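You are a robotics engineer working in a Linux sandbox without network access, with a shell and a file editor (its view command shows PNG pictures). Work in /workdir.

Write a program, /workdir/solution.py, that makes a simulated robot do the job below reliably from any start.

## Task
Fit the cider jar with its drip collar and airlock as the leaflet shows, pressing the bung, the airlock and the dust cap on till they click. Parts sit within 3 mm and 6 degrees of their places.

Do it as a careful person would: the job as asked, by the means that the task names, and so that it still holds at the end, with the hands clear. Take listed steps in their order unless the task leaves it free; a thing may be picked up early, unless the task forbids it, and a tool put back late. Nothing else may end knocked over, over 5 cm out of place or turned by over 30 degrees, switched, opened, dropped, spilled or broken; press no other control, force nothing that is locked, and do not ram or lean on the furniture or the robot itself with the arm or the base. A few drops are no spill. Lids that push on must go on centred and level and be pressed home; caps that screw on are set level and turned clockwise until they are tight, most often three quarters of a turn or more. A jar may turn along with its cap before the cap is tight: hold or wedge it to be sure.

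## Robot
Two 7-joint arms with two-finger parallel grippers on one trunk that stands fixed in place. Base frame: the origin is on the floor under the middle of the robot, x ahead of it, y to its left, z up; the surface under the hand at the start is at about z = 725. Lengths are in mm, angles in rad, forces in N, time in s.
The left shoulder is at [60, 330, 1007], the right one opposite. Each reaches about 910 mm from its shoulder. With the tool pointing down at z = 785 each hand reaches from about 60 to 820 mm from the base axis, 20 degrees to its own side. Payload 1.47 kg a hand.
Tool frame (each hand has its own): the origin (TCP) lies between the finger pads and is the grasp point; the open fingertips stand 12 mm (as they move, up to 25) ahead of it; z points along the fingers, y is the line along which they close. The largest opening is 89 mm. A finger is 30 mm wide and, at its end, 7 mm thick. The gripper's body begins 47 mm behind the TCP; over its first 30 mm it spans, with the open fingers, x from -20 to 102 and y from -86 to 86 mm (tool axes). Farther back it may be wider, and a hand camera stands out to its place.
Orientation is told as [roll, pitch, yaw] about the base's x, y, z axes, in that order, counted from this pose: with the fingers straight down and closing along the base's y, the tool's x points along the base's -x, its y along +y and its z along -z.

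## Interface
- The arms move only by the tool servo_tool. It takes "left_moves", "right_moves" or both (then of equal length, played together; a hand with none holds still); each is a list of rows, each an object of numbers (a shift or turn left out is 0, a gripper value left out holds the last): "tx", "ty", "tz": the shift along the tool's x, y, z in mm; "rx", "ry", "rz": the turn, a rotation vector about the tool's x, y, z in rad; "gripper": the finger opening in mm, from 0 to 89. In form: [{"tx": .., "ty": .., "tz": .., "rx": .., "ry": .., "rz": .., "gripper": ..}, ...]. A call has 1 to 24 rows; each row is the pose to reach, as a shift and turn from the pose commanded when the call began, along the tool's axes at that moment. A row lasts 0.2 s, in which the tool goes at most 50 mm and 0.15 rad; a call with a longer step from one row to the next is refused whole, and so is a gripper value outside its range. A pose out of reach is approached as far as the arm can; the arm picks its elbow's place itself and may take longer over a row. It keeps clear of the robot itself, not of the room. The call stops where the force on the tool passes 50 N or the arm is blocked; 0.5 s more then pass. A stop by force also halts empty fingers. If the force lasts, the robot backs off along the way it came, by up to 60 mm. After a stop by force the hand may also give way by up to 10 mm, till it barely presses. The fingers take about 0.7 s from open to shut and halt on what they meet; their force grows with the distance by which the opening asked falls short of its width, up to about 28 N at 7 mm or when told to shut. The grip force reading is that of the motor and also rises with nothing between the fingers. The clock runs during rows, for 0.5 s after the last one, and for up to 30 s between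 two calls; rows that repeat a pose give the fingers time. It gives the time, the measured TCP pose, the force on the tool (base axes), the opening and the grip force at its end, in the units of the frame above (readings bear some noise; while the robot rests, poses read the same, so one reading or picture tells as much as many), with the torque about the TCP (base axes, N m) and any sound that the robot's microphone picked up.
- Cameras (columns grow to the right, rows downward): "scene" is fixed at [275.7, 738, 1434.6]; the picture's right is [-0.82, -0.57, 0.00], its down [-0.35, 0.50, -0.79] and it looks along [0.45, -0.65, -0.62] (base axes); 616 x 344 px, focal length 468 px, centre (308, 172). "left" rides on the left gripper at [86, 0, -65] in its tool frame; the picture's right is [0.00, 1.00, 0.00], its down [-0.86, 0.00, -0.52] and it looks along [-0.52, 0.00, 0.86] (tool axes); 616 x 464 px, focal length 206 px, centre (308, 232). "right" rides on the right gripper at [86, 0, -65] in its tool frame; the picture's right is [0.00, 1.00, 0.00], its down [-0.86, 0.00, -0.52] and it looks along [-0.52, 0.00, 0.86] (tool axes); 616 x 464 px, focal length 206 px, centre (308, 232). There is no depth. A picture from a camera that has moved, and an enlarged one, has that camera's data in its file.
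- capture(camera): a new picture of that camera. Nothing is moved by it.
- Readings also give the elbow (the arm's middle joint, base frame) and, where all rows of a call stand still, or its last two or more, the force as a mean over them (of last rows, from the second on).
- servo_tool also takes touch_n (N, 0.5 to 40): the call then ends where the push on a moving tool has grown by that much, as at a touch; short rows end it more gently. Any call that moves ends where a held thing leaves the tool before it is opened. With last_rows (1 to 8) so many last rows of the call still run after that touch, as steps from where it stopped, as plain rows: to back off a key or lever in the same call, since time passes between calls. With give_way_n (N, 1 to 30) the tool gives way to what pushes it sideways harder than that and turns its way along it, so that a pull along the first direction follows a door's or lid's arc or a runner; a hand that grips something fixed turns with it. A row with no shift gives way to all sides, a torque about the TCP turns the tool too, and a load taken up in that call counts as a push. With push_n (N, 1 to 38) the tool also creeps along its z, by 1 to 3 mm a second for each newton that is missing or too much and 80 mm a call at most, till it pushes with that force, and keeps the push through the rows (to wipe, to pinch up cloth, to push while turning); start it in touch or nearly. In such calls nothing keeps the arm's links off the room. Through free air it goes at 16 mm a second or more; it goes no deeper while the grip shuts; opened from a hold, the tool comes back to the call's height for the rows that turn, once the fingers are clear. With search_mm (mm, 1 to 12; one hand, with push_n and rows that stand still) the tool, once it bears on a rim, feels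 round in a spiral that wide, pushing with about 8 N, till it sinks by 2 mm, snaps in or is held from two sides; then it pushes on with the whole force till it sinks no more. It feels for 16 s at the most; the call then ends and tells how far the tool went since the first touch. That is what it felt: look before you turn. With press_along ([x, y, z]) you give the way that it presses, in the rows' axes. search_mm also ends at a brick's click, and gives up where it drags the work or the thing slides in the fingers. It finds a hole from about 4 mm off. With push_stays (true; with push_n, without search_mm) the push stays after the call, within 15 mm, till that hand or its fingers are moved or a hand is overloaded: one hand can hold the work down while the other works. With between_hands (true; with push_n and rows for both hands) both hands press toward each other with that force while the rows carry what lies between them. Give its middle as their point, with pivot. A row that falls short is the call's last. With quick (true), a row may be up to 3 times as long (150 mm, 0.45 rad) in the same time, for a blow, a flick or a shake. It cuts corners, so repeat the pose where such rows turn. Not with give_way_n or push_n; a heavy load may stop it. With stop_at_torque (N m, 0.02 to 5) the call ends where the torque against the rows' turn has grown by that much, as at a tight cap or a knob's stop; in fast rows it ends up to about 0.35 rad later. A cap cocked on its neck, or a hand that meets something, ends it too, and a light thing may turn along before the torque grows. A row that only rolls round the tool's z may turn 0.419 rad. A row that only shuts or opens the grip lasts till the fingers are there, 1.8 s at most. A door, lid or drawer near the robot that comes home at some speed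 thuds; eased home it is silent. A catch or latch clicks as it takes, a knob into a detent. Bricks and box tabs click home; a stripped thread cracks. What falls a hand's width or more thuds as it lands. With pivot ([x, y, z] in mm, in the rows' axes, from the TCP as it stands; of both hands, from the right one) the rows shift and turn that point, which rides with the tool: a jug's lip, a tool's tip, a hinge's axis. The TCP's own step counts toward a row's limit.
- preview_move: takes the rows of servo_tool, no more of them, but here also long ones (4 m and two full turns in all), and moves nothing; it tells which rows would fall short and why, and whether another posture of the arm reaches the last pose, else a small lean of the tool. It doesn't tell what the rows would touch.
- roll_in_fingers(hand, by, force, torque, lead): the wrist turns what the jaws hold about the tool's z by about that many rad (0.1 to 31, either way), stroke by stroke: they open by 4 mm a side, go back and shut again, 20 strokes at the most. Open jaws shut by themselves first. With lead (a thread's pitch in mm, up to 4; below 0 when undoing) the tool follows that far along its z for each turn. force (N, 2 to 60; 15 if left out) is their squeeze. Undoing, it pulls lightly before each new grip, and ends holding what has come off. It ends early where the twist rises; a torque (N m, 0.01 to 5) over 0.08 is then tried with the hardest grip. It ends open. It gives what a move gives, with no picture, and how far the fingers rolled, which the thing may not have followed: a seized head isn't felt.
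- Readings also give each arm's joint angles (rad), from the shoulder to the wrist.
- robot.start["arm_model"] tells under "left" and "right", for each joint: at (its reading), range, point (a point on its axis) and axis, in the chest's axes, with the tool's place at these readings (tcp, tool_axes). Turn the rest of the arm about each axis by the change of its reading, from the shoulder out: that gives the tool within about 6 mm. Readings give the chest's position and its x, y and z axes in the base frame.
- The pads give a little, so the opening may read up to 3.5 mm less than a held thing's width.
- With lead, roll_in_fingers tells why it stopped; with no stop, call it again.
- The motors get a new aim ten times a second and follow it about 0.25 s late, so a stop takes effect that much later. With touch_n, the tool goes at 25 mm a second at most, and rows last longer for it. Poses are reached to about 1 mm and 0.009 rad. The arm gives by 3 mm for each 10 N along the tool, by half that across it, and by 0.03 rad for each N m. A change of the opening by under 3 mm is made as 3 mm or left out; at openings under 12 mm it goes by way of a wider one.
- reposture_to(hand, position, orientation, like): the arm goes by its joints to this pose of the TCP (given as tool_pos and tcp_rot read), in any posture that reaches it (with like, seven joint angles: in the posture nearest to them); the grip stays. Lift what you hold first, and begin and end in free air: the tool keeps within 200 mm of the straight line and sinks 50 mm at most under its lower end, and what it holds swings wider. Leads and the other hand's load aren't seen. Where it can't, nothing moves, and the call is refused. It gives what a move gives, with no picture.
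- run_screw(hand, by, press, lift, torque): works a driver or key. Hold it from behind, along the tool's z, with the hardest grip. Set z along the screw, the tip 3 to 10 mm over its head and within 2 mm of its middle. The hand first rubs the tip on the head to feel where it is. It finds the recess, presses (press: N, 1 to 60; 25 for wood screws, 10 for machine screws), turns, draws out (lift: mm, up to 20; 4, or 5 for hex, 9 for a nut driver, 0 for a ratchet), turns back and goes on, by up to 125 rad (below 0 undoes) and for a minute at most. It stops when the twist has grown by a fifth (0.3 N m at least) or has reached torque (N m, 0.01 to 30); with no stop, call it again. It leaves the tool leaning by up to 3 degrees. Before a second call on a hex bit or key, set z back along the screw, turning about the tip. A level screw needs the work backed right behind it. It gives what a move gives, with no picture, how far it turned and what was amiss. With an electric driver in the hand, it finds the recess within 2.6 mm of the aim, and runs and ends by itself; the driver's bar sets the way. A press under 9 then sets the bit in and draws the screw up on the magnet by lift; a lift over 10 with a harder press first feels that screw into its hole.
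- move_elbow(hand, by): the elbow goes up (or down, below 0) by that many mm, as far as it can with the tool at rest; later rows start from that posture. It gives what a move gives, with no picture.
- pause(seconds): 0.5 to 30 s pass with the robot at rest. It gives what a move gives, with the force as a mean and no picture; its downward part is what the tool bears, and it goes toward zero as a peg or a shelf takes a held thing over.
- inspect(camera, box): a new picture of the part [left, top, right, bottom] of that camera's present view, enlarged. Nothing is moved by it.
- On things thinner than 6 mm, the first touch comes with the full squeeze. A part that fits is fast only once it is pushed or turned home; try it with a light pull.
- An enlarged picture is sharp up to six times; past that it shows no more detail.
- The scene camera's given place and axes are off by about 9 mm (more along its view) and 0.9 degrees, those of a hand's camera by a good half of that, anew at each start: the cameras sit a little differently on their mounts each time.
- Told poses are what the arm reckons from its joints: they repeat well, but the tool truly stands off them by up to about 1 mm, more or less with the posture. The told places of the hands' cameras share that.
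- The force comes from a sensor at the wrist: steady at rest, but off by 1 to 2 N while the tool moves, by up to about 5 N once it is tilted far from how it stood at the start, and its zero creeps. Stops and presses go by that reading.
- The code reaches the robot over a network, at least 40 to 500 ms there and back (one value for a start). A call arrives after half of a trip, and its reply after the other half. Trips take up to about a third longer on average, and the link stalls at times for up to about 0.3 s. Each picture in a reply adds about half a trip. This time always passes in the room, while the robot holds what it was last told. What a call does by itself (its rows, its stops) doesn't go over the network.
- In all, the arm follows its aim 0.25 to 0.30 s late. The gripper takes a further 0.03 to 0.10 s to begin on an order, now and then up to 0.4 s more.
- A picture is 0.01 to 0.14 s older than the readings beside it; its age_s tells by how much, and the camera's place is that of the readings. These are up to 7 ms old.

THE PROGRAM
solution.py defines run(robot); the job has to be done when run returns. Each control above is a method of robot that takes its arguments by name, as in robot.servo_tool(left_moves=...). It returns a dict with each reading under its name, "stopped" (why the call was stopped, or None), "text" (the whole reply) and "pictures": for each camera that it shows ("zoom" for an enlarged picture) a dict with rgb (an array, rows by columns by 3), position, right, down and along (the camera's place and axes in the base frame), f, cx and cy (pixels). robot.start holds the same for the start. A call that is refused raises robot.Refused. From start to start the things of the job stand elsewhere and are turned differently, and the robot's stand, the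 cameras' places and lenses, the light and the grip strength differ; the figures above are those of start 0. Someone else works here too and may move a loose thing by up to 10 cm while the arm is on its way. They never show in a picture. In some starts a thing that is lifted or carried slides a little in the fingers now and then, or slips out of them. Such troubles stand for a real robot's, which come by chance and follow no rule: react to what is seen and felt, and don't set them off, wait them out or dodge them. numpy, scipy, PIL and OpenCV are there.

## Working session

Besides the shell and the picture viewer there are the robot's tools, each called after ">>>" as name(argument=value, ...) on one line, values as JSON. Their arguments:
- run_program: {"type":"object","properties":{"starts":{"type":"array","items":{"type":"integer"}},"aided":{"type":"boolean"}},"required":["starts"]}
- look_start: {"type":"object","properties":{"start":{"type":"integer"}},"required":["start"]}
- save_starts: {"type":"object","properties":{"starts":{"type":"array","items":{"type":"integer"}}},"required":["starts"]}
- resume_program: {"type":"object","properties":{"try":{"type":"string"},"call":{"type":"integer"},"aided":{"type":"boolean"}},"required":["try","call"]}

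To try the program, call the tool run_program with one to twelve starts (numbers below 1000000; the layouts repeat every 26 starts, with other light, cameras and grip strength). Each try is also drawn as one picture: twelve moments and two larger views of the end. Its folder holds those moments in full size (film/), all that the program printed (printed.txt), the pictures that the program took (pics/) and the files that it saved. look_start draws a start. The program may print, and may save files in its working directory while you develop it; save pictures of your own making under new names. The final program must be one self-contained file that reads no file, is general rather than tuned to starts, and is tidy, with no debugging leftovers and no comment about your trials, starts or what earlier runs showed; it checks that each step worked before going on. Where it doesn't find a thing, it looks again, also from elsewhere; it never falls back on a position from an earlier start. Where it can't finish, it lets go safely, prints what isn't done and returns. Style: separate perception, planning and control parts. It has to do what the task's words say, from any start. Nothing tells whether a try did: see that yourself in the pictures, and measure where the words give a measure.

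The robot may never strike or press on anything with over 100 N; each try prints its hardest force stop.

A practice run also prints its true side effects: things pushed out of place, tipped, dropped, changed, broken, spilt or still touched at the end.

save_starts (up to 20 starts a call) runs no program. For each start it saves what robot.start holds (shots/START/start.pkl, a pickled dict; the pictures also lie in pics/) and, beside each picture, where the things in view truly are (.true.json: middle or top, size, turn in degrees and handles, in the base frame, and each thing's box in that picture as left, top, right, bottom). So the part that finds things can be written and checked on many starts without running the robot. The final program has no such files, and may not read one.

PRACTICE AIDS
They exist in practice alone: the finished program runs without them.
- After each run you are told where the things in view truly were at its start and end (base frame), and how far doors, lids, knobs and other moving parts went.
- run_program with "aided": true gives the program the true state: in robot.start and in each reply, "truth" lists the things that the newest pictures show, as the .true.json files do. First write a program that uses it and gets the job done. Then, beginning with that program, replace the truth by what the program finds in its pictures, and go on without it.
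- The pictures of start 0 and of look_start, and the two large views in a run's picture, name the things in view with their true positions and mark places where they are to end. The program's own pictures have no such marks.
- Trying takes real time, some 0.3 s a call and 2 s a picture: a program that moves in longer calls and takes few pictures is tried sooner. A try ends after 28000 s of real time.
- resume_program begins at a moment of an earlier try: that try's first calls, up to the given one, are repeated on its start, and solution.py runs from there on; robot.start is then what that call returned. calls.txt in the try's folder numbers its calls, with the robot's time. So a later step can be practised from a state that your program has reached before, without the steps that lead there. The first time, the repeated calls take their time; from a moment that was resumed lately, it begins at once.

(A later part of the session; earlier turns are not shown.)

View /workdir/dev/a.png

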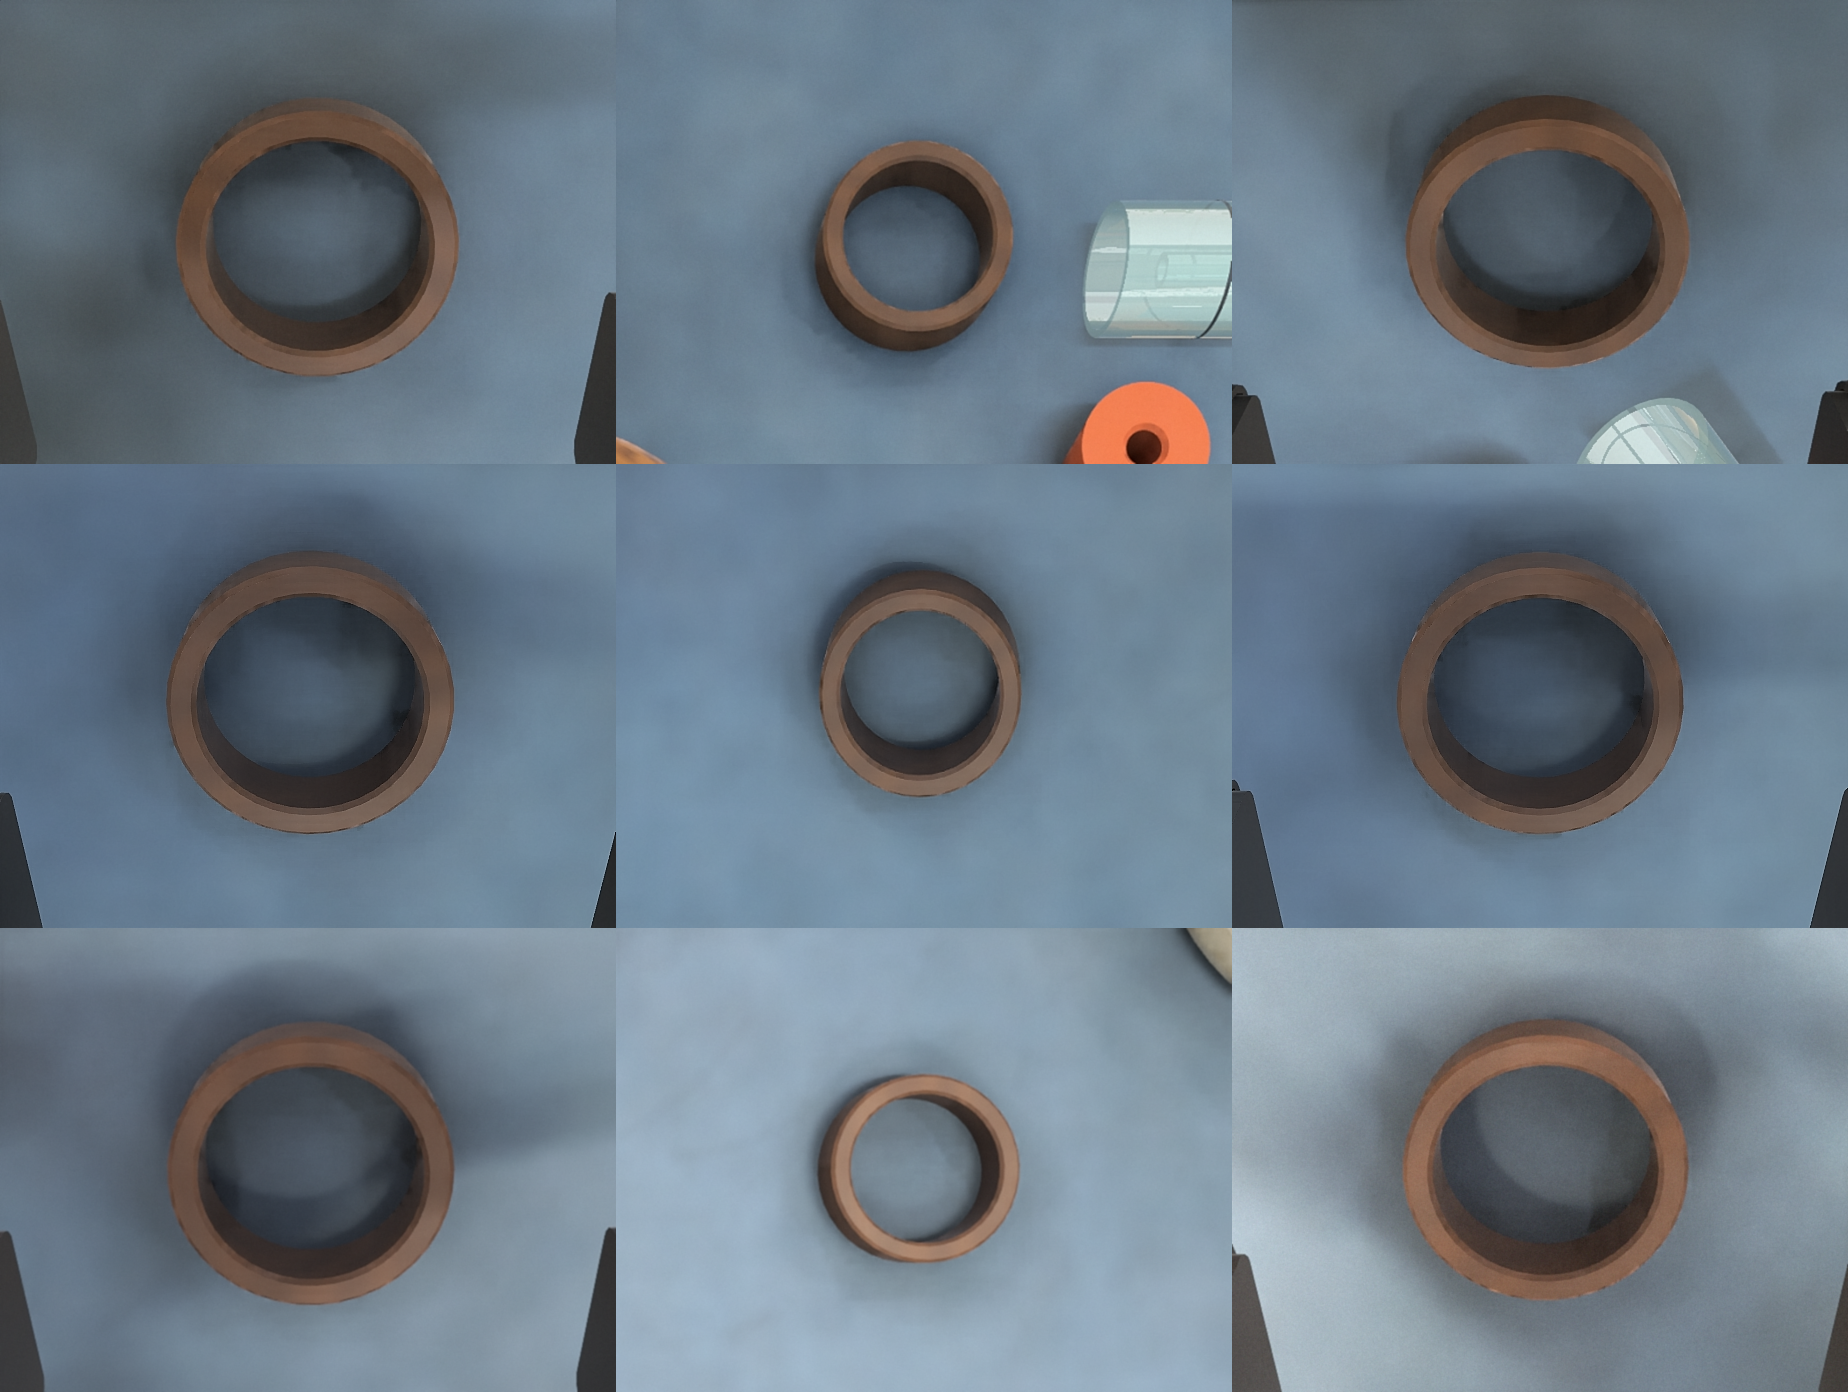

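>>> run_program(starts=[1088,1089,1090,1091,1092,1093,1094,1095,1096,1097,1098,1099])

```text
start 1088: the program ran to its end; ended at 420 s after 273 calls; force stops 0; side effects: none; picture: runs/068_start1088/film.png
truly, at the start (base frame, mm): cider jar middle [522.0, 83.0, 807.0], turned -107.0 degrees; drip collar middle [634.0, 339.0, 733.0], turned -73.0 degrees; float middle [744.0, 15.0, 745.0], turned 145.0 degrees; bung middle [603.0, 248.0, 742.0], turned -81.0 degrees; airlock middle [588.0, -172.0, 743.0], turned 4.0 degrees; dust cap middle [607.0, -55.0, 732.0], turned -107.0 degrees; airlock holder middle [690.0, -90.0, 739.0], turned -90.0 degrees
truly, at the end (base frame, mm): cider jar middle [522.0, 83.0, 807.0], turned -107.0 degrees; drip collar middle [523.0, 83.0, 871.0], turned -107.0 degrees; float middle [522.0, 83.0, 932.0], turned 165.0 degrees; bung middle [522.0, 83.0, 892.0], turned -116.0 degrees; airlock middle [522.0, 83.0, 922.0], turned 157.0 degrees; dust cap middle [522.0, 83.0, 960.0], turned -94.0 degrees
All parts are fitted.

start 1089: the program ran to its end; ended at 419 s after 248 calls; force stops 0; side effects: none; picture: runs/068_start1089/film.png
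truly, at the start (base frame, mm): cider jar middle [580.0, 165.0, 807.0], turned 82.0 degrees; drip collar middle [694.0, 541.0, 733.0], turned 60.0 degrees; float middle [588.0, -137.0, 745.0], turned -123.0 degrees; bung middle [495.0, 362.0, 742.0], turned -14.0 degrees; airlock middle [615.0, 7.0, 743.0], turned 35.0 degrees; dust cap middle [790.0, -92.0, 732.0], turned 0.0 degrees
truly, at the end (base frame, mm): cider jar middle [580.0, 165.0, 807.0], turned 82.0 degrees; drip collar middle [580.0, 164.0, 871.0], turned 15.0 degrees; float middle [580.0, 166.0, 932.0], turned -101.0 degrees; bung middle [580.0, 165.0, 892.0], turned -36.0 degrees; airlock middle [580.0, 165.0, 922.0], turned 157.0 degrees; dust cap middle [580.0, 165.0, 960.0], turned 34.0 degrees
All parts are fitted.

start 1090: the program ran to its end; ended at 474 s after 277 calls; force stops 0; side effects: none; picture: runs/068_start1090/film.png
truly, at the start (base frame, mm): cider jar middle [540.0, 209.0, 807.0], turned -97.0 degrees; drip collar middle [679.0, 424.0, 733.0], turned 46.0 degrees; float middle [642.0, -173.0, 745.0], turned -21.0 degrees; bung middle [704.0, 148.0, 742.0], turned -129.0 degrees; airlock middle [627.0, 19.0, 743.0], turned -51.0 degrees; dust cap middle [811.0, -4.0, 732.0], turned -71.0 degrees
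truly, at the end (base frame, mm): cider jar middle [540.0, 209.0, 807.0], turned -97.0 degrees; drip collar middle [540.0, 208.0, 871.0], turned 13.0 degrees; float middle [540.0, 208.0, 932.0], turned 14.0 degrees; bung middle [540.0, 209.0, 892.0], turned -117.0 degrees; airlock middle [540.0, 209.0, 922.0], turned -124.0 degrees; dust cap middle [540.0, 209.0, 960.0], turned -49.0 degrees
All parts are fitted.

start 1091: the program ran to its end; ended at 377 s after 277 calls; force stops 0; side effects: none; picture: runs/068_start1091/film.png
truly, at the start (base frame, mm): cider jar middle [472.0, 65.0, 807.0], turned -131.0 degrees; drip collar middle [593.0, 356.0, 733.0], turned 72.0 degrees; float middle [795.0, 105.0, 745.0], turned -164.0 degrees; bung middle [625.0, 143.0, 742.0], turned 120.0 degrees; airlock middle [656.0, 68.0, 743.0], turned -118.0 degrees; dust cap middle [452.0, -230.0, 732.0], turned 111.0 degrees; airlock holder middle [690.0, -90.0, 739.0], turned -90.0 degrees
truly, at the end (base frame, mm): cider jar middle [472.0, 65.0, 807.0], turned -131.0 degrees; drip collar middle [473.0, 64.0, 871.0], turned 30.0 degrees; float middle [473.0, 64.0, 932.0], turned -174.0 degrees; bung middle [472.0, 65.0, 892.0], turned 86.0 degrees; airlock middle [472.0, 65.0, 922.0], turned 147.0 degrees; dust cap middle [472.0, 65.0, 960.0], turned 133.0 degrees
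drip collar: it is not where it was
All parts are fitted.

start 1092: the program ran to its end; ended at 653 s after 360 calls; force stops 0; side effects: none; picture: runs/068_start1092/film.png
truly, at the start (base frame, mm): cider jar middle [676.0, 97.0, 807.0], turned -148.0 degrees; drip collar middle [602.0, 302.0, 733.0], turned 111.0 degrees; float middle [673.0, -53.0, 745.0], turned -167.0 degrees; bung middle [474.0, 170.0, 742.0], turned 153.0 degrees; airlock middle [808.0, -71.0, 743.0], turned -52.0 degrees; dust cap middle [521.0, -38.0, 732.0], turned 164.0 degrees; airlock holder middle [690.0, -140.0, 739.0], turned -90.0 degrees
truly, at the end (base frame, mm): cider jar middle [676.0, 97.0, 807.0], turned -148.0 degrees; drip collar middle [677.0, 97.0, 871.0], turned 88.0 degrees; float middle [673.0, -53.0, 745.0], turned -167.0 degrees; bung middle [676.0, 97.0, 892.0], turned 153.0 degrees; airlock middle [888.0, -3.0, 744.0], turned 36.0 degrees; dust cap middle [521.0, -38.0, 732.0], turned 164.0 degrees
airlock: it left the fingers
airlock: no arm can take it where it lies
airlock: no arm can take it where it lies
airlock: no arm can take it where it lies
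airlock: no arm can take it where it lies
airlock: no arm can take it where it lies
airlock: no arm can take it where it lies
airlock: no arm can take it where it lies
Not fitted: airlock, float, dust cap.

start 1093: the program ran to its end; ended at 471 s after 292 calls; force stops 0; side effects: none; picture: runs/068_start1093/film.png
truly, at the start (base frame, mm): cider jar middle [644.0, 211.0, 807.0], turned 99.0 degrees; drip collar middle [713.0, 380.0, 733.0], turned 141.0 degrees; float middle [543.0, 83.0, 745.0], turned 51.0 degrees; bung middle [621.0, 380.0, 742.0], turned 159.0 degrees; airlock middle [845.0, 178.0, 743.0], turned 3.0 degrees; dust cap middle [645.0, -163.0, 732.0], turned 24.0 degrees
truly, at the end (base frame, mm): cider jar middle [644.0, 211.0, 807.0], turned 99.0 degrees; drip collar middle [645.0, 211.0, 871.0], turned 84.0 degrees; float middle [645.0, 210.0, 932.0], turned 52.0 degrees; bung middle [644.0, 211.0, 892.0], turned 148.0 degrees; airlock middle [644.0, 211.0, 922.0], turned -79.0 degrees; dust cap middle [644.0, 211.0, 960.0], turned 57.0 degrees
drip collar: it is not where it was
All parts are fitted.

start 1094: the program ran to its end; ended at 352 s after 258 calls; force stops 0; side effects: none; picture: runs/068_start1094/film.png
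truly, at the start (base frame, mm): cider jar middle [694.0, 135.0, 807.0], turned -89.0 degrees; drip collar middle [828.0, 378.0, 733.0], turned -22.0 degrees; float middle [656.0, 280.0, 745.0], turned 27.0 degrees; bung middle [720.0, 359.0, 742.0], turned 178.0 degrees; airlock middle [500.0, 198.0, 743.0], turned 114.0 degrees; dust cap middle [824.0, 186.0, 732.0], turned 130.0 degrees
truly, at the end (base frame, mm): cider jar middle [694.0, 135.0, 807.0], turned -89.0 degrees; drip collar middle [694.0, 135.0, 871.0], turned -33.0 degrees; float middle [694.0, 134.0, 932.0], turned 28.0 degrees; bung middle [694.0, 135.0, 892.0], turned 178.0 degrees; airlock middle [694.0, 135.0, 922.0], turned 156.0 degrees; dust cap middle [694.0, 135.0, 960.0], turned 176.0 degrees
All parts are fitted.

start 1095: the program ran to its end; ended at 545 s after 346 calls; force stops 0; side effects: none; picture: runs/068_start1095/film.png
truly, at the start (base frame, mm): cider jar middle [614.0, 154.0, 807.0], turned 143.0 degrees; drip collar middle [778.0, 346.0, 733.0], turned -169.0 degrees; float middle [840.0, 198.0, 745.0], turned 129.0 degrees; bung middle [672.0, 321.0, 742.0], turned 2.0 degrees; airlock middle [782.0, 265.0, 743.0], turned 4.0 degrees; dust cap middle [562.0, -135.0, 732.0], turned -3.0 degrees; airlock holder middle [790.0, 10.0, 739.0], turned -90.0 degrees
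truly, at the end (base frame, mm): cider jar middle [614.0, 154.0, 807.0], turned 143.0 degrees; drip collar middle [614.0, 153.0, 871.0], turned 113.0 degrees; float middle [614.0, 154.0, 932.0], turned 140.0 degrees; bung middle [614.0, 154.0, 892.0], turned -21.0 degrees; airlock middle [614.0, 154.0, 922.0], turned 30.0 degrees; dust cap middle [614.0, 154.0, 960.0], turned 19.0 degrees
airlock: it is not where it was
All parts are fitted.

start 1096: the program ran to its end; ended at 395 s after 254 calls; force stops 0; side effects: none; picture: runs/068_start1096/film.png
truly, at the start (base frame, mm): cider jar middle [574.0, 118.0, 807.0], turned 101.0 degrees; drip collar middle [656.0, 299.0, 733.0], turned 95.0 degrees; float middle [547.0, -35.0, 745.0], turned -20.0 degrees; bung middle [716.0, 48.0, 742.0], turned -105.0 degrees; airlock middle [833.0, 52.0, 743.0], turned -47.0 degrees; dust cap middle [494.0, -207.0, 732.0], turned 77.0 degrees; airlock holder middle [690.0, -140.0, 739.0], turned -90.0 degrees
truly, at the end (base frame, mm): cider jar middle [574.0, 118.0, 807.0], turned 101.0 degrees; drip collar middle [574.0, 118.0, 871.0], turned 73.0 degrees; float middle [574.0, 117.0, 932.0], turned -19.0 degrees; bung middle [574.0, 118.0, 892.0], turned -118.0 degrees; airlock middle [574.0, 118.0, 922.0], turned 158.0 degrees; dust cap middle [574.0, 118.0, 960.0], turned 111.0 degrees
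All parts are fitted.

start 1097: the program ran to its end; ended at 406 s after 294 calls; force stops 0; side effects: none; picture: runs/068_start1097/film.png
truly, at the start (base frame, mm): cider jar middle [657.0, 174.0, 807.0], turned -87.0 degrees; drip collar middle [729.0, 495.0, 733.0], turned 57.0 degrees; float middle [507.0, 54.0, 745.0], turned 16.0 degrees; bung middle [707.0, 356.0, 742.0], turned -89.0 degrees; airlock middle [798.0, -51.0, 743.0], turned -64.0 degrees; dust cap middle [599.0, 26.0, 732.0], turned -175.0 degrees
truly, at the end (base frame, mm): cider jar middle [657.0, 174.0, 807.0], turned -87.0 degrees; drip collar middle [658.0, 173.0, 871.0], turned 24.0 degrees; float middle [659.0, 174.0, 932.0], turned 26.0 degrees; bung middle [657.0, 174.0, 892.0], turned -146.0 degrees; airlock middle [657.0, 174.0, 922.0], turned -99.0 degrees; dust cap middle [657.0, 174.0, 960.0], turned 172.0 degrees
All parts are fitted.

start 1098: the program ran to its end; ended at 355 s after 255 calls; force stops 0; side effects: none; picture: runs/068_start1098/film.png
truly, at the start (base frame, mm): cider jar middle [502.0, 208.0, 807.0], turned -35.0 degrees; drip collar middle [695.0, 376.0, 733.0], turned -25.0 degrees; float middle [614.0, -56.0, 745.0], turned -10.0 degrees; bung middle [644.0, 242.0, 742.0], turned -6.0 degrees; airlock middle [587.0, -245.0, 743.0], turned 88.0 degrees; dust cap middle [781.0, -90.0, 732.0], turned 24.0 degrees
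truly, at the end (base frame, mm): cider jar middle [502.0, 208.0, 807.0], turned -35.0 degrees; drip collar middle [503.0, 208.0, 871.0], turned -36.0 degrees; float middle [503.0, 208.0, 932.0], turned 3.0 degrees; bung middle [502.0, 208.0, 892.0], turned 17.0 degrees; airlock middle [502.0, 208.0, 922.0], turned -134.0 degrees; dust cap middle [502.0, 208.0, 960.0], turned 47.0 degrees
All parts are fitted.

start 1099: the program ran to its end; ended at 338 s after 245 calls; force stops 0; side effects: none; picture: runs/068_start1099/film.png
truly, at the start (base frame, mm): cider jar middle [569.0, -33.0, 807.0], turned -119.0 degrees; drip collar middle [559.0, 252.0, 733.0], turned -131.0 degrees; float middle [617.0, -190.0, 745.0], turned 29.0 degrees; bung middle [845.0, 188.0, 742.0], turned -130.0 degrees; airlock middle [651.0, 157.0, 743.0], turned -73.0 degrees; dust cap middle [835.0, -21.0, 732.0], turned 5.0 degrees; airlock holder middle [740.0, -90.0, 739.0], turned -90.0 degrees
truly, at the end (base frame, mm): cider jar middle [569.0, -33.0, 807.0], turned -119.0 degrees; drip collar middle [569.0, -33.0, 871.0], turned -153.0 degrees; float middle [569.0, -33.0, 932.0], turned 51.0 degrees; bung middle [569.0, -33.0, 892.0], turned -152.0 degrees; airlock middle [569.0, -33.0, 922.0], turned 158.0 degrees; dust cap middle [569.0, -33.0, 960.0], turned 16.0 degrees
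All parts are fitted.
```

View /workdir/runs/068_start1092/film.png

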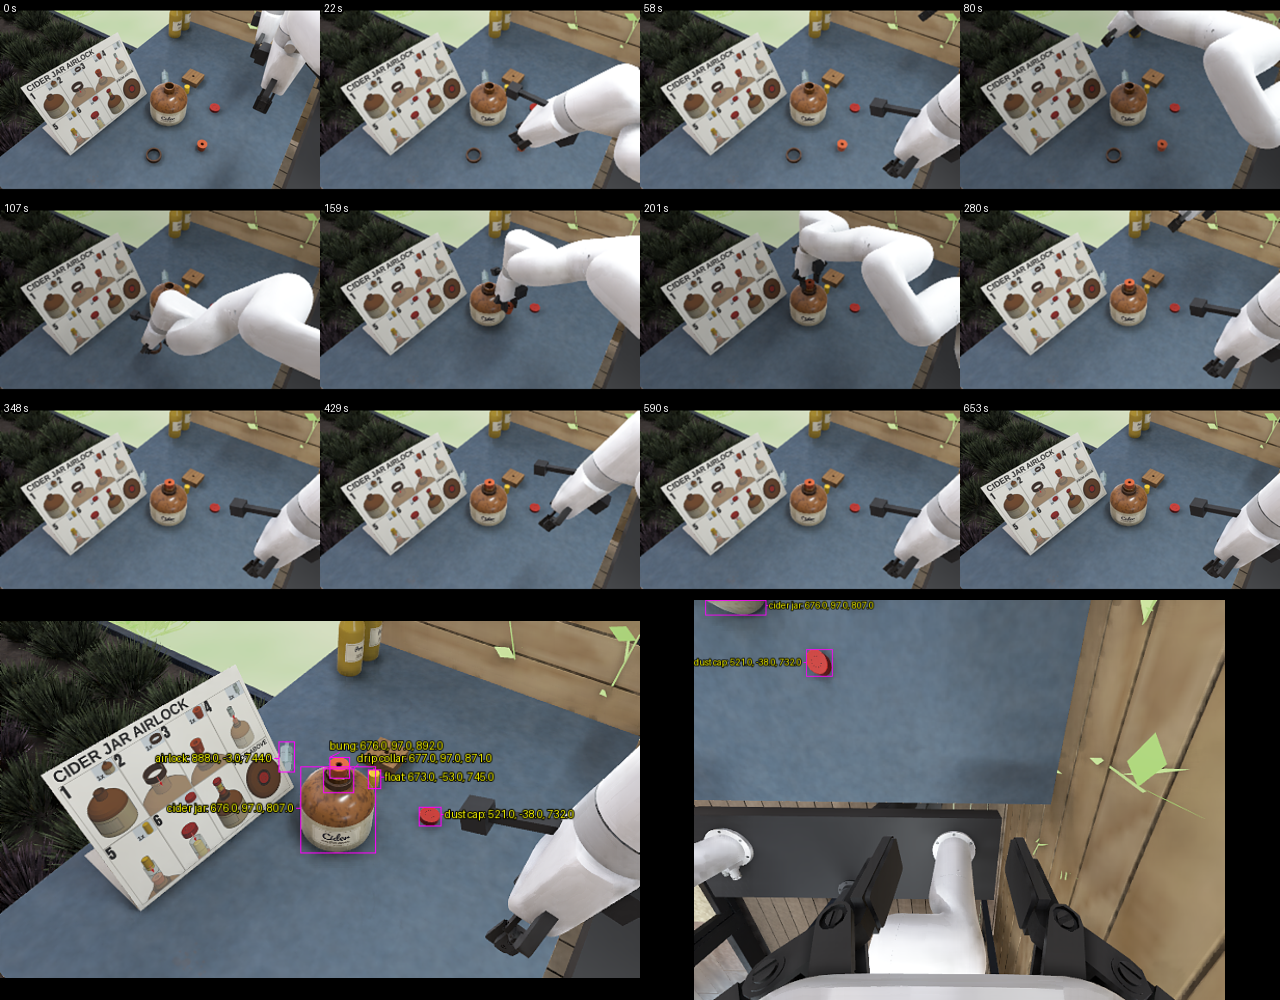

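```bash
cd /workdir; sed -n '/^def release_pose/,$p' dev/src/e_plan.py | sed -n '1,/^def hold_depth/p'; ls runs/068_start1092/pics | grep png | tr '\n' ' ' | cut -c300-1300; grep -n "" runs/068_start1092/calls.txt | sed -n '112,160p' | cut -d: -f2 | tr '\n' ';'
```

```text
def release_pose(held, jar):
    """Where a held part is when the fingers let it go."""
    body = seated(held.shape, jar)
    return upright(held.shape, body.at(SEATS[held.shape].depth - hold_depth(held)))


def staging_kinds(shape):
    """The ways of setting a part down, the best first; a tipped one falls the last bit."""
    return ("lying", "tipped") if shape is AIRLOCK else ("upright", "lying", "tipped")


def resting_poses(shape, places, kind):
    if kind == "upright":
        return [standing(shape, place) for place in places]
    lift = pose(12 * UP * (kind == "tipped"))
    return [lying(shape, place, azimuth).moved(lift)
            for place in places for azimuth in AZIMUTHS[::2]]


def staging_options(planner, body, kind):
    """Ways for one arm to set a part down elsewhere: (cost, grasp stance)."""
    shape, options = body.shape, []
    goals = resting_poses(shape, planner.obstacles.free_places(body.centre, 3), kind)
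    for pitch, side in itertools.product(PITCHES, (0,) if kind == "upright" else (0, math.pi)):
        up = holding(Body(shape, np.zeros(3), held_axis(pitch)), goals[0], side)[2, :3]
        if up[2] > -0.3 or up[0] < -0.65:
            continue
        grasps = planner.grasps(body, pitch, (up, goals[0].centre[2] - TABLE - 2))
        ends = grasps and planner.placings(grasps[0].held, goals)
        options += [(grasp.cost + end.cost, grasp) for grasp in grasps[:4] for end in ends[:1]]
    return options


def dragging_stances(planner, top, offset):
    """Stances with one corner of a fingertip on a float whose top is off its place, on the far
    side of its middle; the finger leans clear of the airlock's rim."""
    tools, costs = [], []
    for swerve, side, finger in itertools.product((0.0, -0.3, 0.3), (1, -1), (1, -1)):
        way = heading(bearing(offset) + swerve)
        axes = turn(0.5 * np.cross(way, UP)) @ leaning(bearing(way) + side * 1.57, 0.785)
        y = finger * (WIDE / 2 + 3.5) - 3.0 * np.sign(axes[:, 1] @ way)
        tools.append(pose(top + 9.5 * way - axes @ (-15.0, y, fingertip(WIDE) - 0.45), axes))
        costs.append(3 * abs(swerve))
    return planner.stances(tools, [None] * len(tools), (WIDE,), np.array(costs))


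def shoving_tools(contact, azimuth):
    """Poses for shut fingers that skim the table at a place, their backs toward an azimuth."""
    tools = []
    for side, tilt, x in itertools.product((-1.87, -1.57, -1.27, 1.27, 1.57, 1.87),
                                           np.arange(-0.5, 1.0, 0.12), (-9, 0, 9)):
        axes = leaning(azimuth + side, tilt)
        tool = pose(contact - axes @ (x, 0, fingertip(0) - 6), axes)
        tools.append(raised(tool, TABLE + 3 - apply(tool, finger_points(0))[:, 2].min()))
    return tools


def shoving_options(planner, body):
    """Ways for shut fingers to push a part on the table into the open, lengthwise if it lies:
    (cost, stance, shift)."""
    shape, options = body.shape, []
    stands = abs(body.axis[2]) > 0.7
    half = shape.radius if stands else shape.height / 2
    for azimuth in AZIMUTHS[::2] if stands else bearing(body.axis) + np.array([0, math.pi]):
        way = heading(azimuth)
        lane = planner.obstacles.distance(body.centre + np.linspace(0, (SHOVE + half) * way, 10))
        if lane.min() < min(lane[0], shape.radius) - 6:
            continue
        tools = shoving_tools(body.centre - (half + 22) * way, azimuth)
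        for stance in planner.stances(tools, [None] * len(tools), (0.0,))[:12]:
            passed = [shifted(stance.tool, share * SHOVE * way) for share in (0.25, 0.5, 0.75, 1)]
            ends = planner.stances(passed, [None] * len(passed), (0.0,))
            reached = planner.chain.follow(stance.posture, passed[-1]) is not None
            if reached and len(ends) == len(passed):
                cost = stance.cost + ends[-1].cost - min(lane[-1], 80) / 20
                options.append((cost, stance, SHOVE * way))
    return options


m.png 089_zoom.png 097_zoom.png 100_zoom.png 105_zoom.png 108_zoom.png 112_zoom.png 116_zoom.png 117_zoom.png 119_zoom.png 122_zoom.png 146_zoom.png 153_zoom.png 160_zoom.png 162_zoom.png 173_left.png 177_left.png 179_left.png 182_left.png 188_right.png 191_right.png 193_right.png 197_right.png 201_zoom.png 205_zoom.png 208_left.png 211_left.png 213_left.png 217_left.png 221_right.png 224_right.png 227_right.png 230_right.png 234_zoom.png 239_zoom.png 243_left.png 246_left.png 249_left.png 252_left.png 256_right.png 260_right.png 262_right.png 265_right.png 269_zoom.png 273_zoom.png 276_left.png 279_left.png 281_left.png 284_left.png 289_right.png 292_right.png 294_right.png 297_right.png 302_zoom.png 306_zoom.png 310_left.png 313_left.png 316_left.png 319_left.png 323_right.png 326_right.png 328_right.png 332_right.png 336_zoom.png 340_zoom.png 345_left.png 348_left.png 350_left.png 353_left.png 357_right.png 360_right.png 363_right.png 366_right.png 370_zoom.png 374_zoom.png 379_left.
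112 194.1 s servo_tool;113 195.6 s servo_tool;114 197.1 s servo_tool;115 198.6 s servo_tool;116 200.8 s servo_tool;117 202.9 s servo_tool;118 203.3 s inspect;119 206.3 s reposture_to;120 208.8 s reposture_to;121 210.6 s reposture_to;122 212.7 s reposture_to;123 215.5 s reposture_to;124 215.9 s inspect;125 219.2 s servo_tool;126 221.1 s reposture_to;127 222.9 s reposture_to;128 224.8 s reposture_to;129 226.7 s reposture_to;130 227.1 s inspect;131 231.8 s servo_tool;132 232.2 s inspect;133 234.0 s servo_tool;134 235.3 s servo_tool;135 237.3 s servo_tool;136 239.2 s servo_tool;137 241.2 s reposture_to;138 243.2 s reposture_to;139 245.3 s reposture_to;140 247.3 s reposture_to;141 249.4 s servo_tool;142 249.8 s capture;143 252.1 s reposture_to;144 253.9 s reposture_to;145 254.3 s capture;146 256.4 s reposture_to;147 256.8 s capture;148 258.9 s reposture_to;149 260.8 s reposture_to;150 261.2 s capture;151 263.9 s reposture_to;152 265.5 s reposture_to;153 267.6 s reposture_to;154 269.1 s servo_tool;155 269.5 s capture;156 272.4 s reposture_to;157 274.2 s reposture_to;158 274.6 s capture;159 276.7 s reposture_to;160 277.1 s capture;
```

```bash
cd /workdir; p=runs/068_start1092/pics; python3 dev/m.py $p/160_zoom.png $p/162_zoom.png $p/179_left.png $p/191_right.png $p/193_right.png $p/205_zoom.png; cat dev/t53.py | head -40; cat dev/lib.py | head -60; grep -n "^class \|^def " dev/src/c_find.py dev/src/d_chain.py | cut -d: -f3- | tr '\n' ' '
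```

```text
exec(open('/workdir/dev/lib.py').read())
d=sys.argv[1]
ids=[int(l.split()[0]) for l in open(d+'/calls.txt') if l.split()[-1] in('inspect','capture')]
fs=sorted(f for f in glob.glob(d+'/pics/*.png') if not f.split('/')[-1].startswith('000'))
def pic(i):
    f=fs[ids.index(i)];p={k:np.array(v) if isinstance(v,list) else v for k,v in json.load(open(f[:-3]+'json')).items()};p['rgb']=cv2.imread(f)[:,:,::-1].copy();return p
mL=calibrate_mount([pic(i) for i in ids[:2]],[25,70.4])[0];mR=calibrate_mount([pic(i) for i in ids[2:4]],[25,70.4])[0]
jar=standing(JAR,np.array([529.5,352.5,0]))
ims=[]
for i,sh,op in [(112,BUNG,51),(131,BUNG,37),(135,BUNG,37),(149,AIRLOCK,51),(167,AIRLOCK,25),(179,AIRLOCK,39),(199,AIRLOCK,44),(209,CAP,58),(216,CAP,70),(238,CAP,70)]:
    for m in (mL,mR):
        v=View(pic(i),m,op);b,fit=fit_freely(v,seated(sh,jar),[seated(s,jar) for s in (JAR,)+PARTS[:PARTS.index(sh)]],5.0,0.1)
        print(i,sh.name,b.centre,b.axis,'%.2f'%fit.support,end=' | ')
    print()
    cv2.imwrite('/tmp/p%d.png'%i,pic(i)['rgb'][:,:,::-1])
import json,glob,pickle,sys,os
for f in sorted(glob.glob('/workdir/dev/src/*.py')): exec(compile(open(f).read(),f,'exec'))
sys.path.insert(0,'/workdir/dev');from mont import mont
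np.set_printoptions(precision=2,suppress=True,linewidth=170)
def things(s):
    T={}
    for f in glob.glob(f'/workdir/shots/{s}/pics/*.true.json'):
        for t in json.load(open(f))['things']: T[t['name']]=t
    return T
def bodies(T):
    B={}
    for sh in (JAR,)+PARTS:
        if sh.name not in T: continue
        t=T[sh.name];c=np.array(t['centre'],float)
        if sh is AIRLOCK: a=-heading(np.radians(t['yaw']));c[2]=743.5;B[sh]=Body(sh,c-42.5*a,a)
        else: B[sh]=upright(sh,(c[0],c[1],725))
    return B
def start(s): return pickle.load(open(f'/workdir/shots/{s}/start.pkl','rb'))
STARTS=sorted(int(x) for x in os.listdir("/workdir/shots") if int(x)<1000)
SURV=sorted(glob.glob('/workdir/runs/02[567]_start*'),key=lambda d:int(d.split('start')[1]))
def survey(d):
    V=pickle.load(open(d+'/views.pkl','rb'));L=pickle.load(open(d+'/calls.pkl','rb'))
    fs=[f for f in sorted(glob.glob(d+'/pics/*.png')) if not f.split('/')[-1].startswith('000')]
    n=[sum(v['side']==s for v in V) for s in('left','right')];cal=fs[:2]+fs[2+n[0]:4+n[0]];fs=[f for f in fs if f not in cal];assert len(fs)==len(V)
    for v,f in zip(V,fs):
        w=View.__new__(View);w.__dict__.update(v['v']);w.rgb=cv2.imread(f)[:,:,::-1].copy();v['v']=w
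    s=int(d.split('start')[1]);T={t['name']:t for t in L[0][2]['truth']}
    return s,V,T,cal,L
def overlay(v,bs,others=()):
    im=v.rgb[:,:,::-1].copy();e=visible_edges(v,bs,others)
    if len(e.points):
        px,n,o,f=match_edges(v,e,2.5)
        for u,oo,ff in zip(px,o,f): cv2.circle(im,tuple(np.round(u).astype(int)),1,(0,255,0) if abs(oo)<1 and ff>.6 else (0,255,255) if ff>.6 else (0,0,255),-1)
    return im
import re
class Run:
    def __init__(s,d):
        s.d=d;s.L=pickle.load(open(d+'/calls.pkl','rb'));s.V={i:(side,v) for i,side,v in pickle.load(open(d+'/views.pkl','rb'))};s.tr=open(d+'/trace.txt').read().split('\n');s.tint={}
        fs=sorted(glob.glob(d+'/pics/*.png'),key=lambda f:int(f.split('/')[-1].split('_')[0]));fs=fs[len(fs)-sum(l[0] in('capture','inspect') for l in s.L):];ids=[i for i,l in enumerate(s.L) if l[0] in('capture','inspect')];s.F=dict(zip(ids,fs));assert len(ids)==len(fs),(d,len(ids),len(fs))
        for i,(side,v) in s.V.items():
            if side not in s.tint: s.tint[side]=table_tint(s.view(i))
    def view(s,i):
        side,v=s.V[i];w=View.__new__(View);w.__dict__.update(v);f=[s.F[i]]
        w.rgb=cv2.imread(f[0])[:,:,::-1].copy();w.side=side;return w
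    def truth(s,i): return {t['name']:t for t in s.L[i][2].get('truth',[])}
    def fits(s,name):
        for l in s.tr:
            m=re.match(r' *(\d+) +'+name+r' (.*?) \[(.*?)\] \[(.*?)\] sup (\S+) n (\d+) ev (\S+)(.*)',l)
            if m:
                sh=[x for x in (JAR,)+PARTS if x.name==m.group(2)][0];c=np.array(m.group(3).split(),float);a=unit(np.array(m.group(4).split(),float))
                e=re.search(r'ERR \[(.*?)\]',m.group(8))
                yield int(m.group(1)),Body(sh,c-a*sh.height/2,a),float(m.group(5)),int(m.group(6)),np.array(e.group(1).split(),float) if e else None
def runs(pat): return [Run(d) for d in sorted(glob.glob('/workdir/runs/'+pat))]
def on_level(points, height): def in_grid(image, points): def disc(radius): def opened(mask, kernel): def tints(view): def table_tint(view): def hue_and_saturation(tint): def has_colour(shape, channels, slack=(0.0, 0.0, 0.0)): def colour_share(view, table, body, others): class Colours: class Survey: def lying(shape, place, azimuth): def standing(shape, place, way=1): def settled(body, eye, level=TABLE): def refit_resting(view, body, others, reach, twist=0.12, tries=4): def best_of(fits): def recognise_part(view, shape, place, others): def refit_propped(view, body, others): def seems_flipped(view, body, fit, others): def recognise_jar(view, place, load, others): def recognise_on_jar(view, home, others): def sight_float(view, jar): def fit_in_hand(view, held, reach=5.0, twist=0.16): def fit_upright(view, bodies, others, reach, tries=4): def fit_freely(view, body, others, reach, twist): def dot(a, b): class Chain: 
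```

View /workdir/dev/a.png

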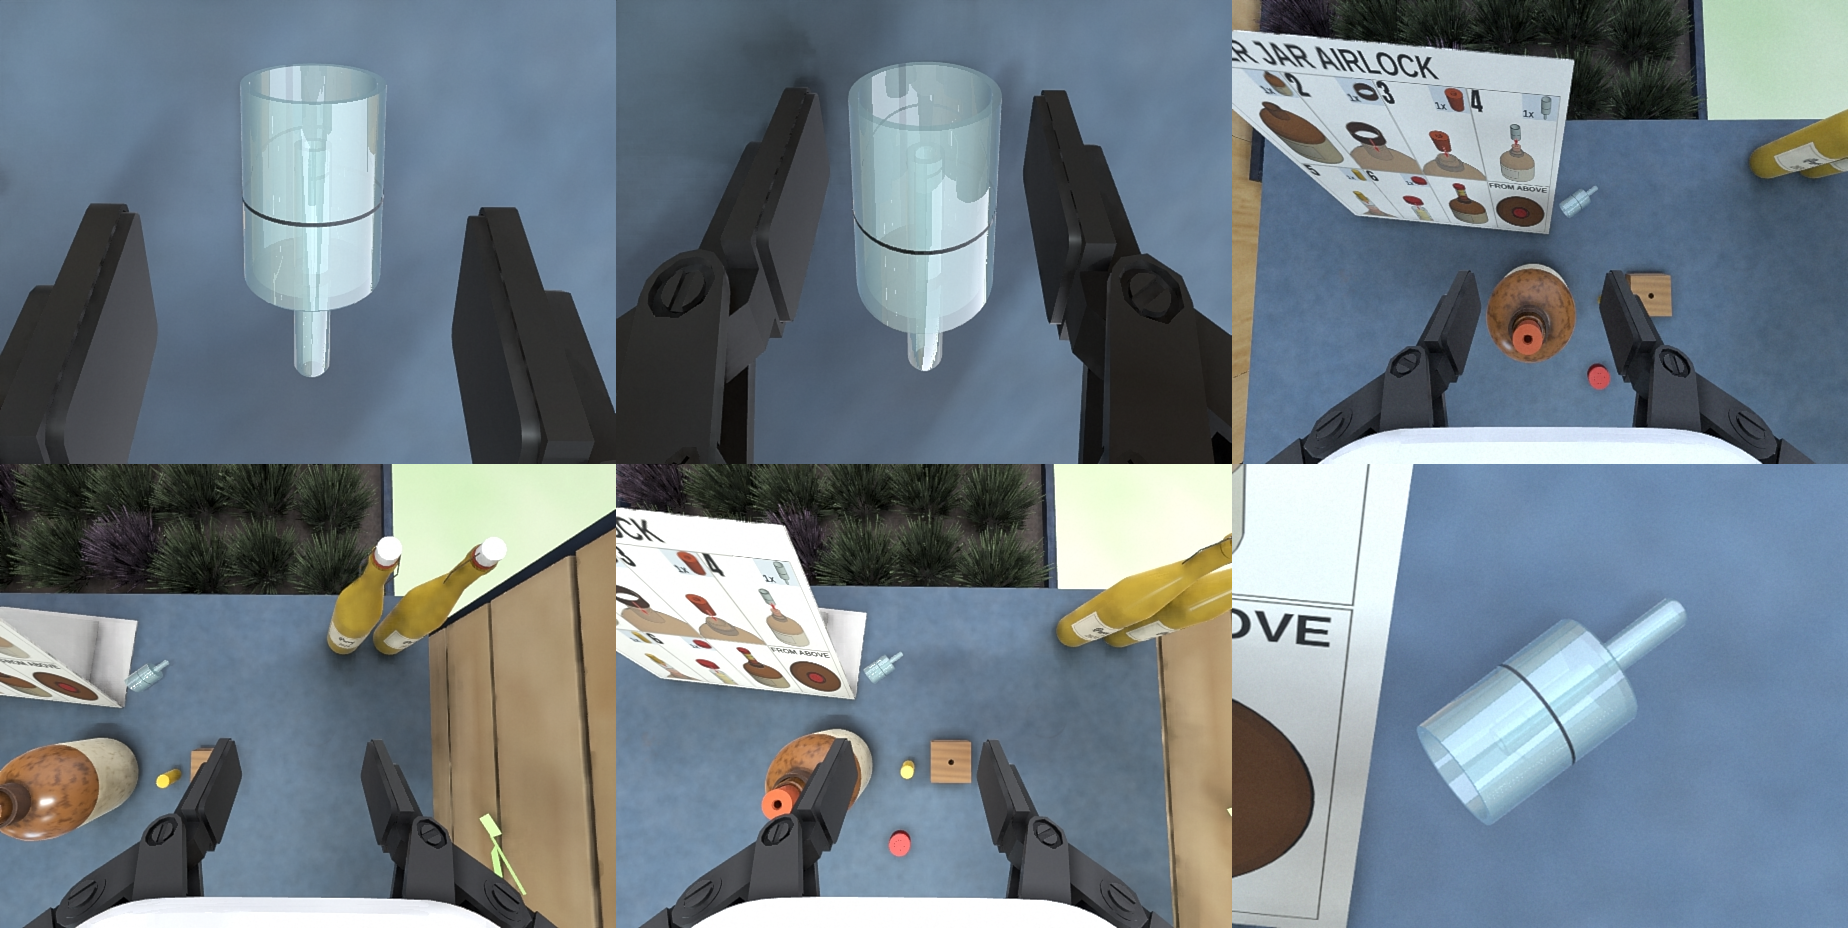

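```bash
cd /workdir; sed -n '/^class Survey/,/^def lying/p' dev/src/c_find.py; sed -n '/^AIRLOCK =/,/^FLOAT/p;/^SEATS/,/^$/p' dev/src/a_geometry.py; sed -n '/^class Chain/,$p' dev/src/d_chain.py | grep -A12 "def strain\|def postures\|def spheres"
```

```text
class Survey:
    """What several views from above tell: where the table is bare, how high anything that
    covers it can be, and where the things of the job may be."""

    def __init__(self, sortings):
        self.sortings = sortings
        bare = np.any([colours.mapped(colours.table, on_level(GRID, TABLE))
                       for colours in sortings], axis=0)
        wide = opened(bare, disc(45))
        self.low, self.high = GRID[wide].min(0), GRID[wide].max(0)
        self.bare = bare & self._over_table(GRID)
        self.heights = np.where(self.bare, TABLE, TALLEST)
        for height in np.arange(TABLE + 10, TALLEST, 10):
            unknown = self.heights == TALLEST
            free = self._seen_through(GRID[unknown], height)
            self.heights[unknown] = np.where(free, height, TALLEST)
        self.places = {JAR: self._places_of(JAR, [])}

    def spot(self, shapes, stack):
        """Notes the likely places of some loose parts, leaving out what the jar covers."""
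        self.places.update({shape: self._places_of(shape, stack) for shape in shapes})
        for shape in shapes:
            for place in self.places[shape][:1]:
                self._level_off(shape, place, stack)

    def _level_off(self, shape, place, stack):
        """Gives the map a part's own height: views overstate it, and see through the airlock."""
        distance = np.linalg.norm(GRID - place[:2], axis=-1)
        height = TABLE + min(shape.height, 40.0) + 5
        self.heights[(distance < shape.radius + 12) & (self.heights > height)] = height
        if shape is AIRLOCK:
            glassy = self.bare & (self._votes(shape, 18.0, stack) > 0)
            self.heights[(distance < 70) & glassy] = height

    def clear(self, body):
        """Takes a thing whose pose is known off the map, with the slivers that it leaves there."""
        distance = body.distance(on_level(GRID, min(body.centre[2], TABLE + 40)))
        _, labels = cv2.connectedComponents((self.heights > TABLE).astype(np.uint8))
        patch = np.isin(labels, labels[(distance < 12) & (labels > 0)])
        reach = math.hypot(body.shape.radius, body.shape.height / 2) + 18
        alone = not (patch & (np.linalg.norm(GRID - body.centre[:2], axis=-1) > reach)).any()
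        self.heights[(distance < 12) | (patch & alone)] = TABLE
        self.heights[(distance < 25) & ~opened(self.heights > TABLE, disc(CELL))] = TABLE

    def best_views(self, shape, point, stack):
        """The views by number, those with the nearest and clearest sight of a thing first."""
        ring = upright(shape, point).circle(32.0, 0.0, 16)[0]

        def drawback(colours):
            view = colours.view
            clear = (colours.mapped(colours.table | colours.of(shape), ring)
                     & view.shows(view.project(ring), 20) & in_sight(view, ring, stack))
            return np.linalg.norm(point - view.eye) - 500 * clear.mean()

        return np.argsort([drawback(colours) for colours in self.sortings])

    def _over_table(self, points):
        return ((points[..., :2] >= self.low) & (points[..., :2] <= self.high)).all(-1)

    def _seen_through(self, places, height):
        points = on_level(places, height)
        return np.any([colours.mapped(colours.table, points) & self._over_table(
            colours.view.onto_level(colours.view.project(points), TABLE))
            for colours in self.sortings], axis=0)

    def _votes(self, shape, height, stack):
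        """How many views show a thing's colour over each cell."""
        points, votes = on_level(GRID, TABLE + height), 0.0
        for colours in self.sortings:
            shown = colours.mapped(colours.of(shape), points)
            shown[shown] = ~hidden_by_bodies(points[shown], colours.view.eye, stack)
            votes = votes + shown
        return votes

    def _places_of(self, shape, stack):
        """The likeliest places of a thing, the best first: of its colour, with table round it."""
        height, radius = (120.0, 50.0) if shape is JAR else (12.0, shape.radius)
        votes = self._votes(shape, height, stack)
        if shape is not AIRLOCK:
            votes *= np.where(self.heights >= TABLE + height, 1.0, 0.3)
        votes *= np.where(self.heights < TABLE + height + 130, 1.0, 0.3) * self._over_table(GRID)
        inner, rim = disc(radius), disc(radius + 40) - np.pad(disc(radius + 25), 3)
        scores = (cv2.filter2D(votes, -1, inner / inner.sum())
                  * (0.05 + cv2.filter2D(1.0 * self.bare, -1, rim / rim.sum())) ** 2)
        places = []
        while len(places) < 4 and scores.max() > 0.02:
            place = GRID[np.unravel_index(scores.argmax(), scores.shape)]
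            places.append(np.append(place, TABLE + height))
            scores[np.linalg.norm(GRID - place, axis=-1) < shape.radius + shape.height / 2 + 15] = 0
        return places


def lying(shape, place, azimuth):
AIRLOCK = Shape(
    "airlock",
    ((0, 0), (4, 0), (5, 2), (5, 30.3), (18.5, 30.3), (18.5, 85), (16.3, 85), (16.3, 33), (0, 33)),
    rings=((4, 0), (18.5, 30.3), (18.5, 85), (16.3, 85)),
    stripe=(18.6, 54.3))
FLOAT = Shape(
SEATS = {
    COLLAR: Seat(JAR, 138.0, 27.0, 2.0, 0.1, 0.0),
    BUNG: Seat(JAR, 150.0, 15.0, 20.0, 0.1, 18.0),
    AIRLOCK: Seat(BUNG, 154.5, 29.5, 42.0, 1.4, 13.0),
    FLOAT: Seat(AIRLOCK, 187.0, 52.5, 28.0, 0.45, 0.0),
    CAP: Seat(AIRLOCK, 228.0, 11.5, 1.5, 0.45, 7.0),
}

    def spheres(self, postures):
        """Centres and radii of spheres that cover the arm."""
        links, centres, radii = (np.array(column) for column in zip(*ARM_SPHERES))
        frames = self.frames(postures)[..., links, :3, :]
        centres = centres * (1, self.outward, 1)
        return dot(frames[..., :3], centres[:, None]) + frames[..., 3], radii

    def postures(self, tools, samples=72):
        """Postures that reach some tool poses, a pair for each angle of the last joint, or NaN."""
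        flange = (np.asarray(tools) @ inverse(FLANGE))[..., None, :3, :]
        q7 = np.tile(np.linspace(self.low[6], self.high[6], samples), 2)
        cosine, sine = np.cos(q7)[:, None], np.sin(q7)[:, None]
        x6 = cosine * flange[..., 0] - sine * flange[..., 1]
        y6 = sine * flange[..., 0] + cosine * flange[..., 1]
        z6 = flange[..., 2]
        span = flange[..., 3] - LINKS[6, 0] * x6 - LINKS[6, 2] * z6 - self.shoulder
        along, length = unit(span), np.linalg.norm(span, axis=-1)
        upper, fore = np.linalg.norm(LINKS[3:5], axis=1)
        upper_lean, fore_lean = np.arctan2(LINKS[3:5, 0], LINKS[3:5, 2])
        with np.errstate(invalid="ignore", divide="ignore"):
--
    def strain(self, postures):
        """How awkward postures are: elbow out, wrist twisted, near a limit or at full stretch."""
        q1, q2, q3, q4, q5, q6, q7 = np.moveaxis(postures, -1, 0)
        room = np.minimum(postures - self.low, self.high - postures)
        cost = (1.5 * (np.sin(q2) * np.sin(q3)) ** 2 + 0.1 * q3 ** 2 + 0.12 * q5 ** 2
                + 0.03 * q7 ** 2 + 4 * np.maximum(1.2 - q4, 0) ** 2
                + 10 * (np.maximum(0.35 - room, 0) ** 2).sum(-1))
        usable = (room > 0.08).all(-1) & (q4 > 0.62) & (q6 < 2.2) & (np.abs(q1) < 2.2)
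        return np.where(usable, cost, np.inf)

    def easiest(self, tool):
        postures = self.postures(tool)
        return postures[self.strain(postures).argmin()]
```

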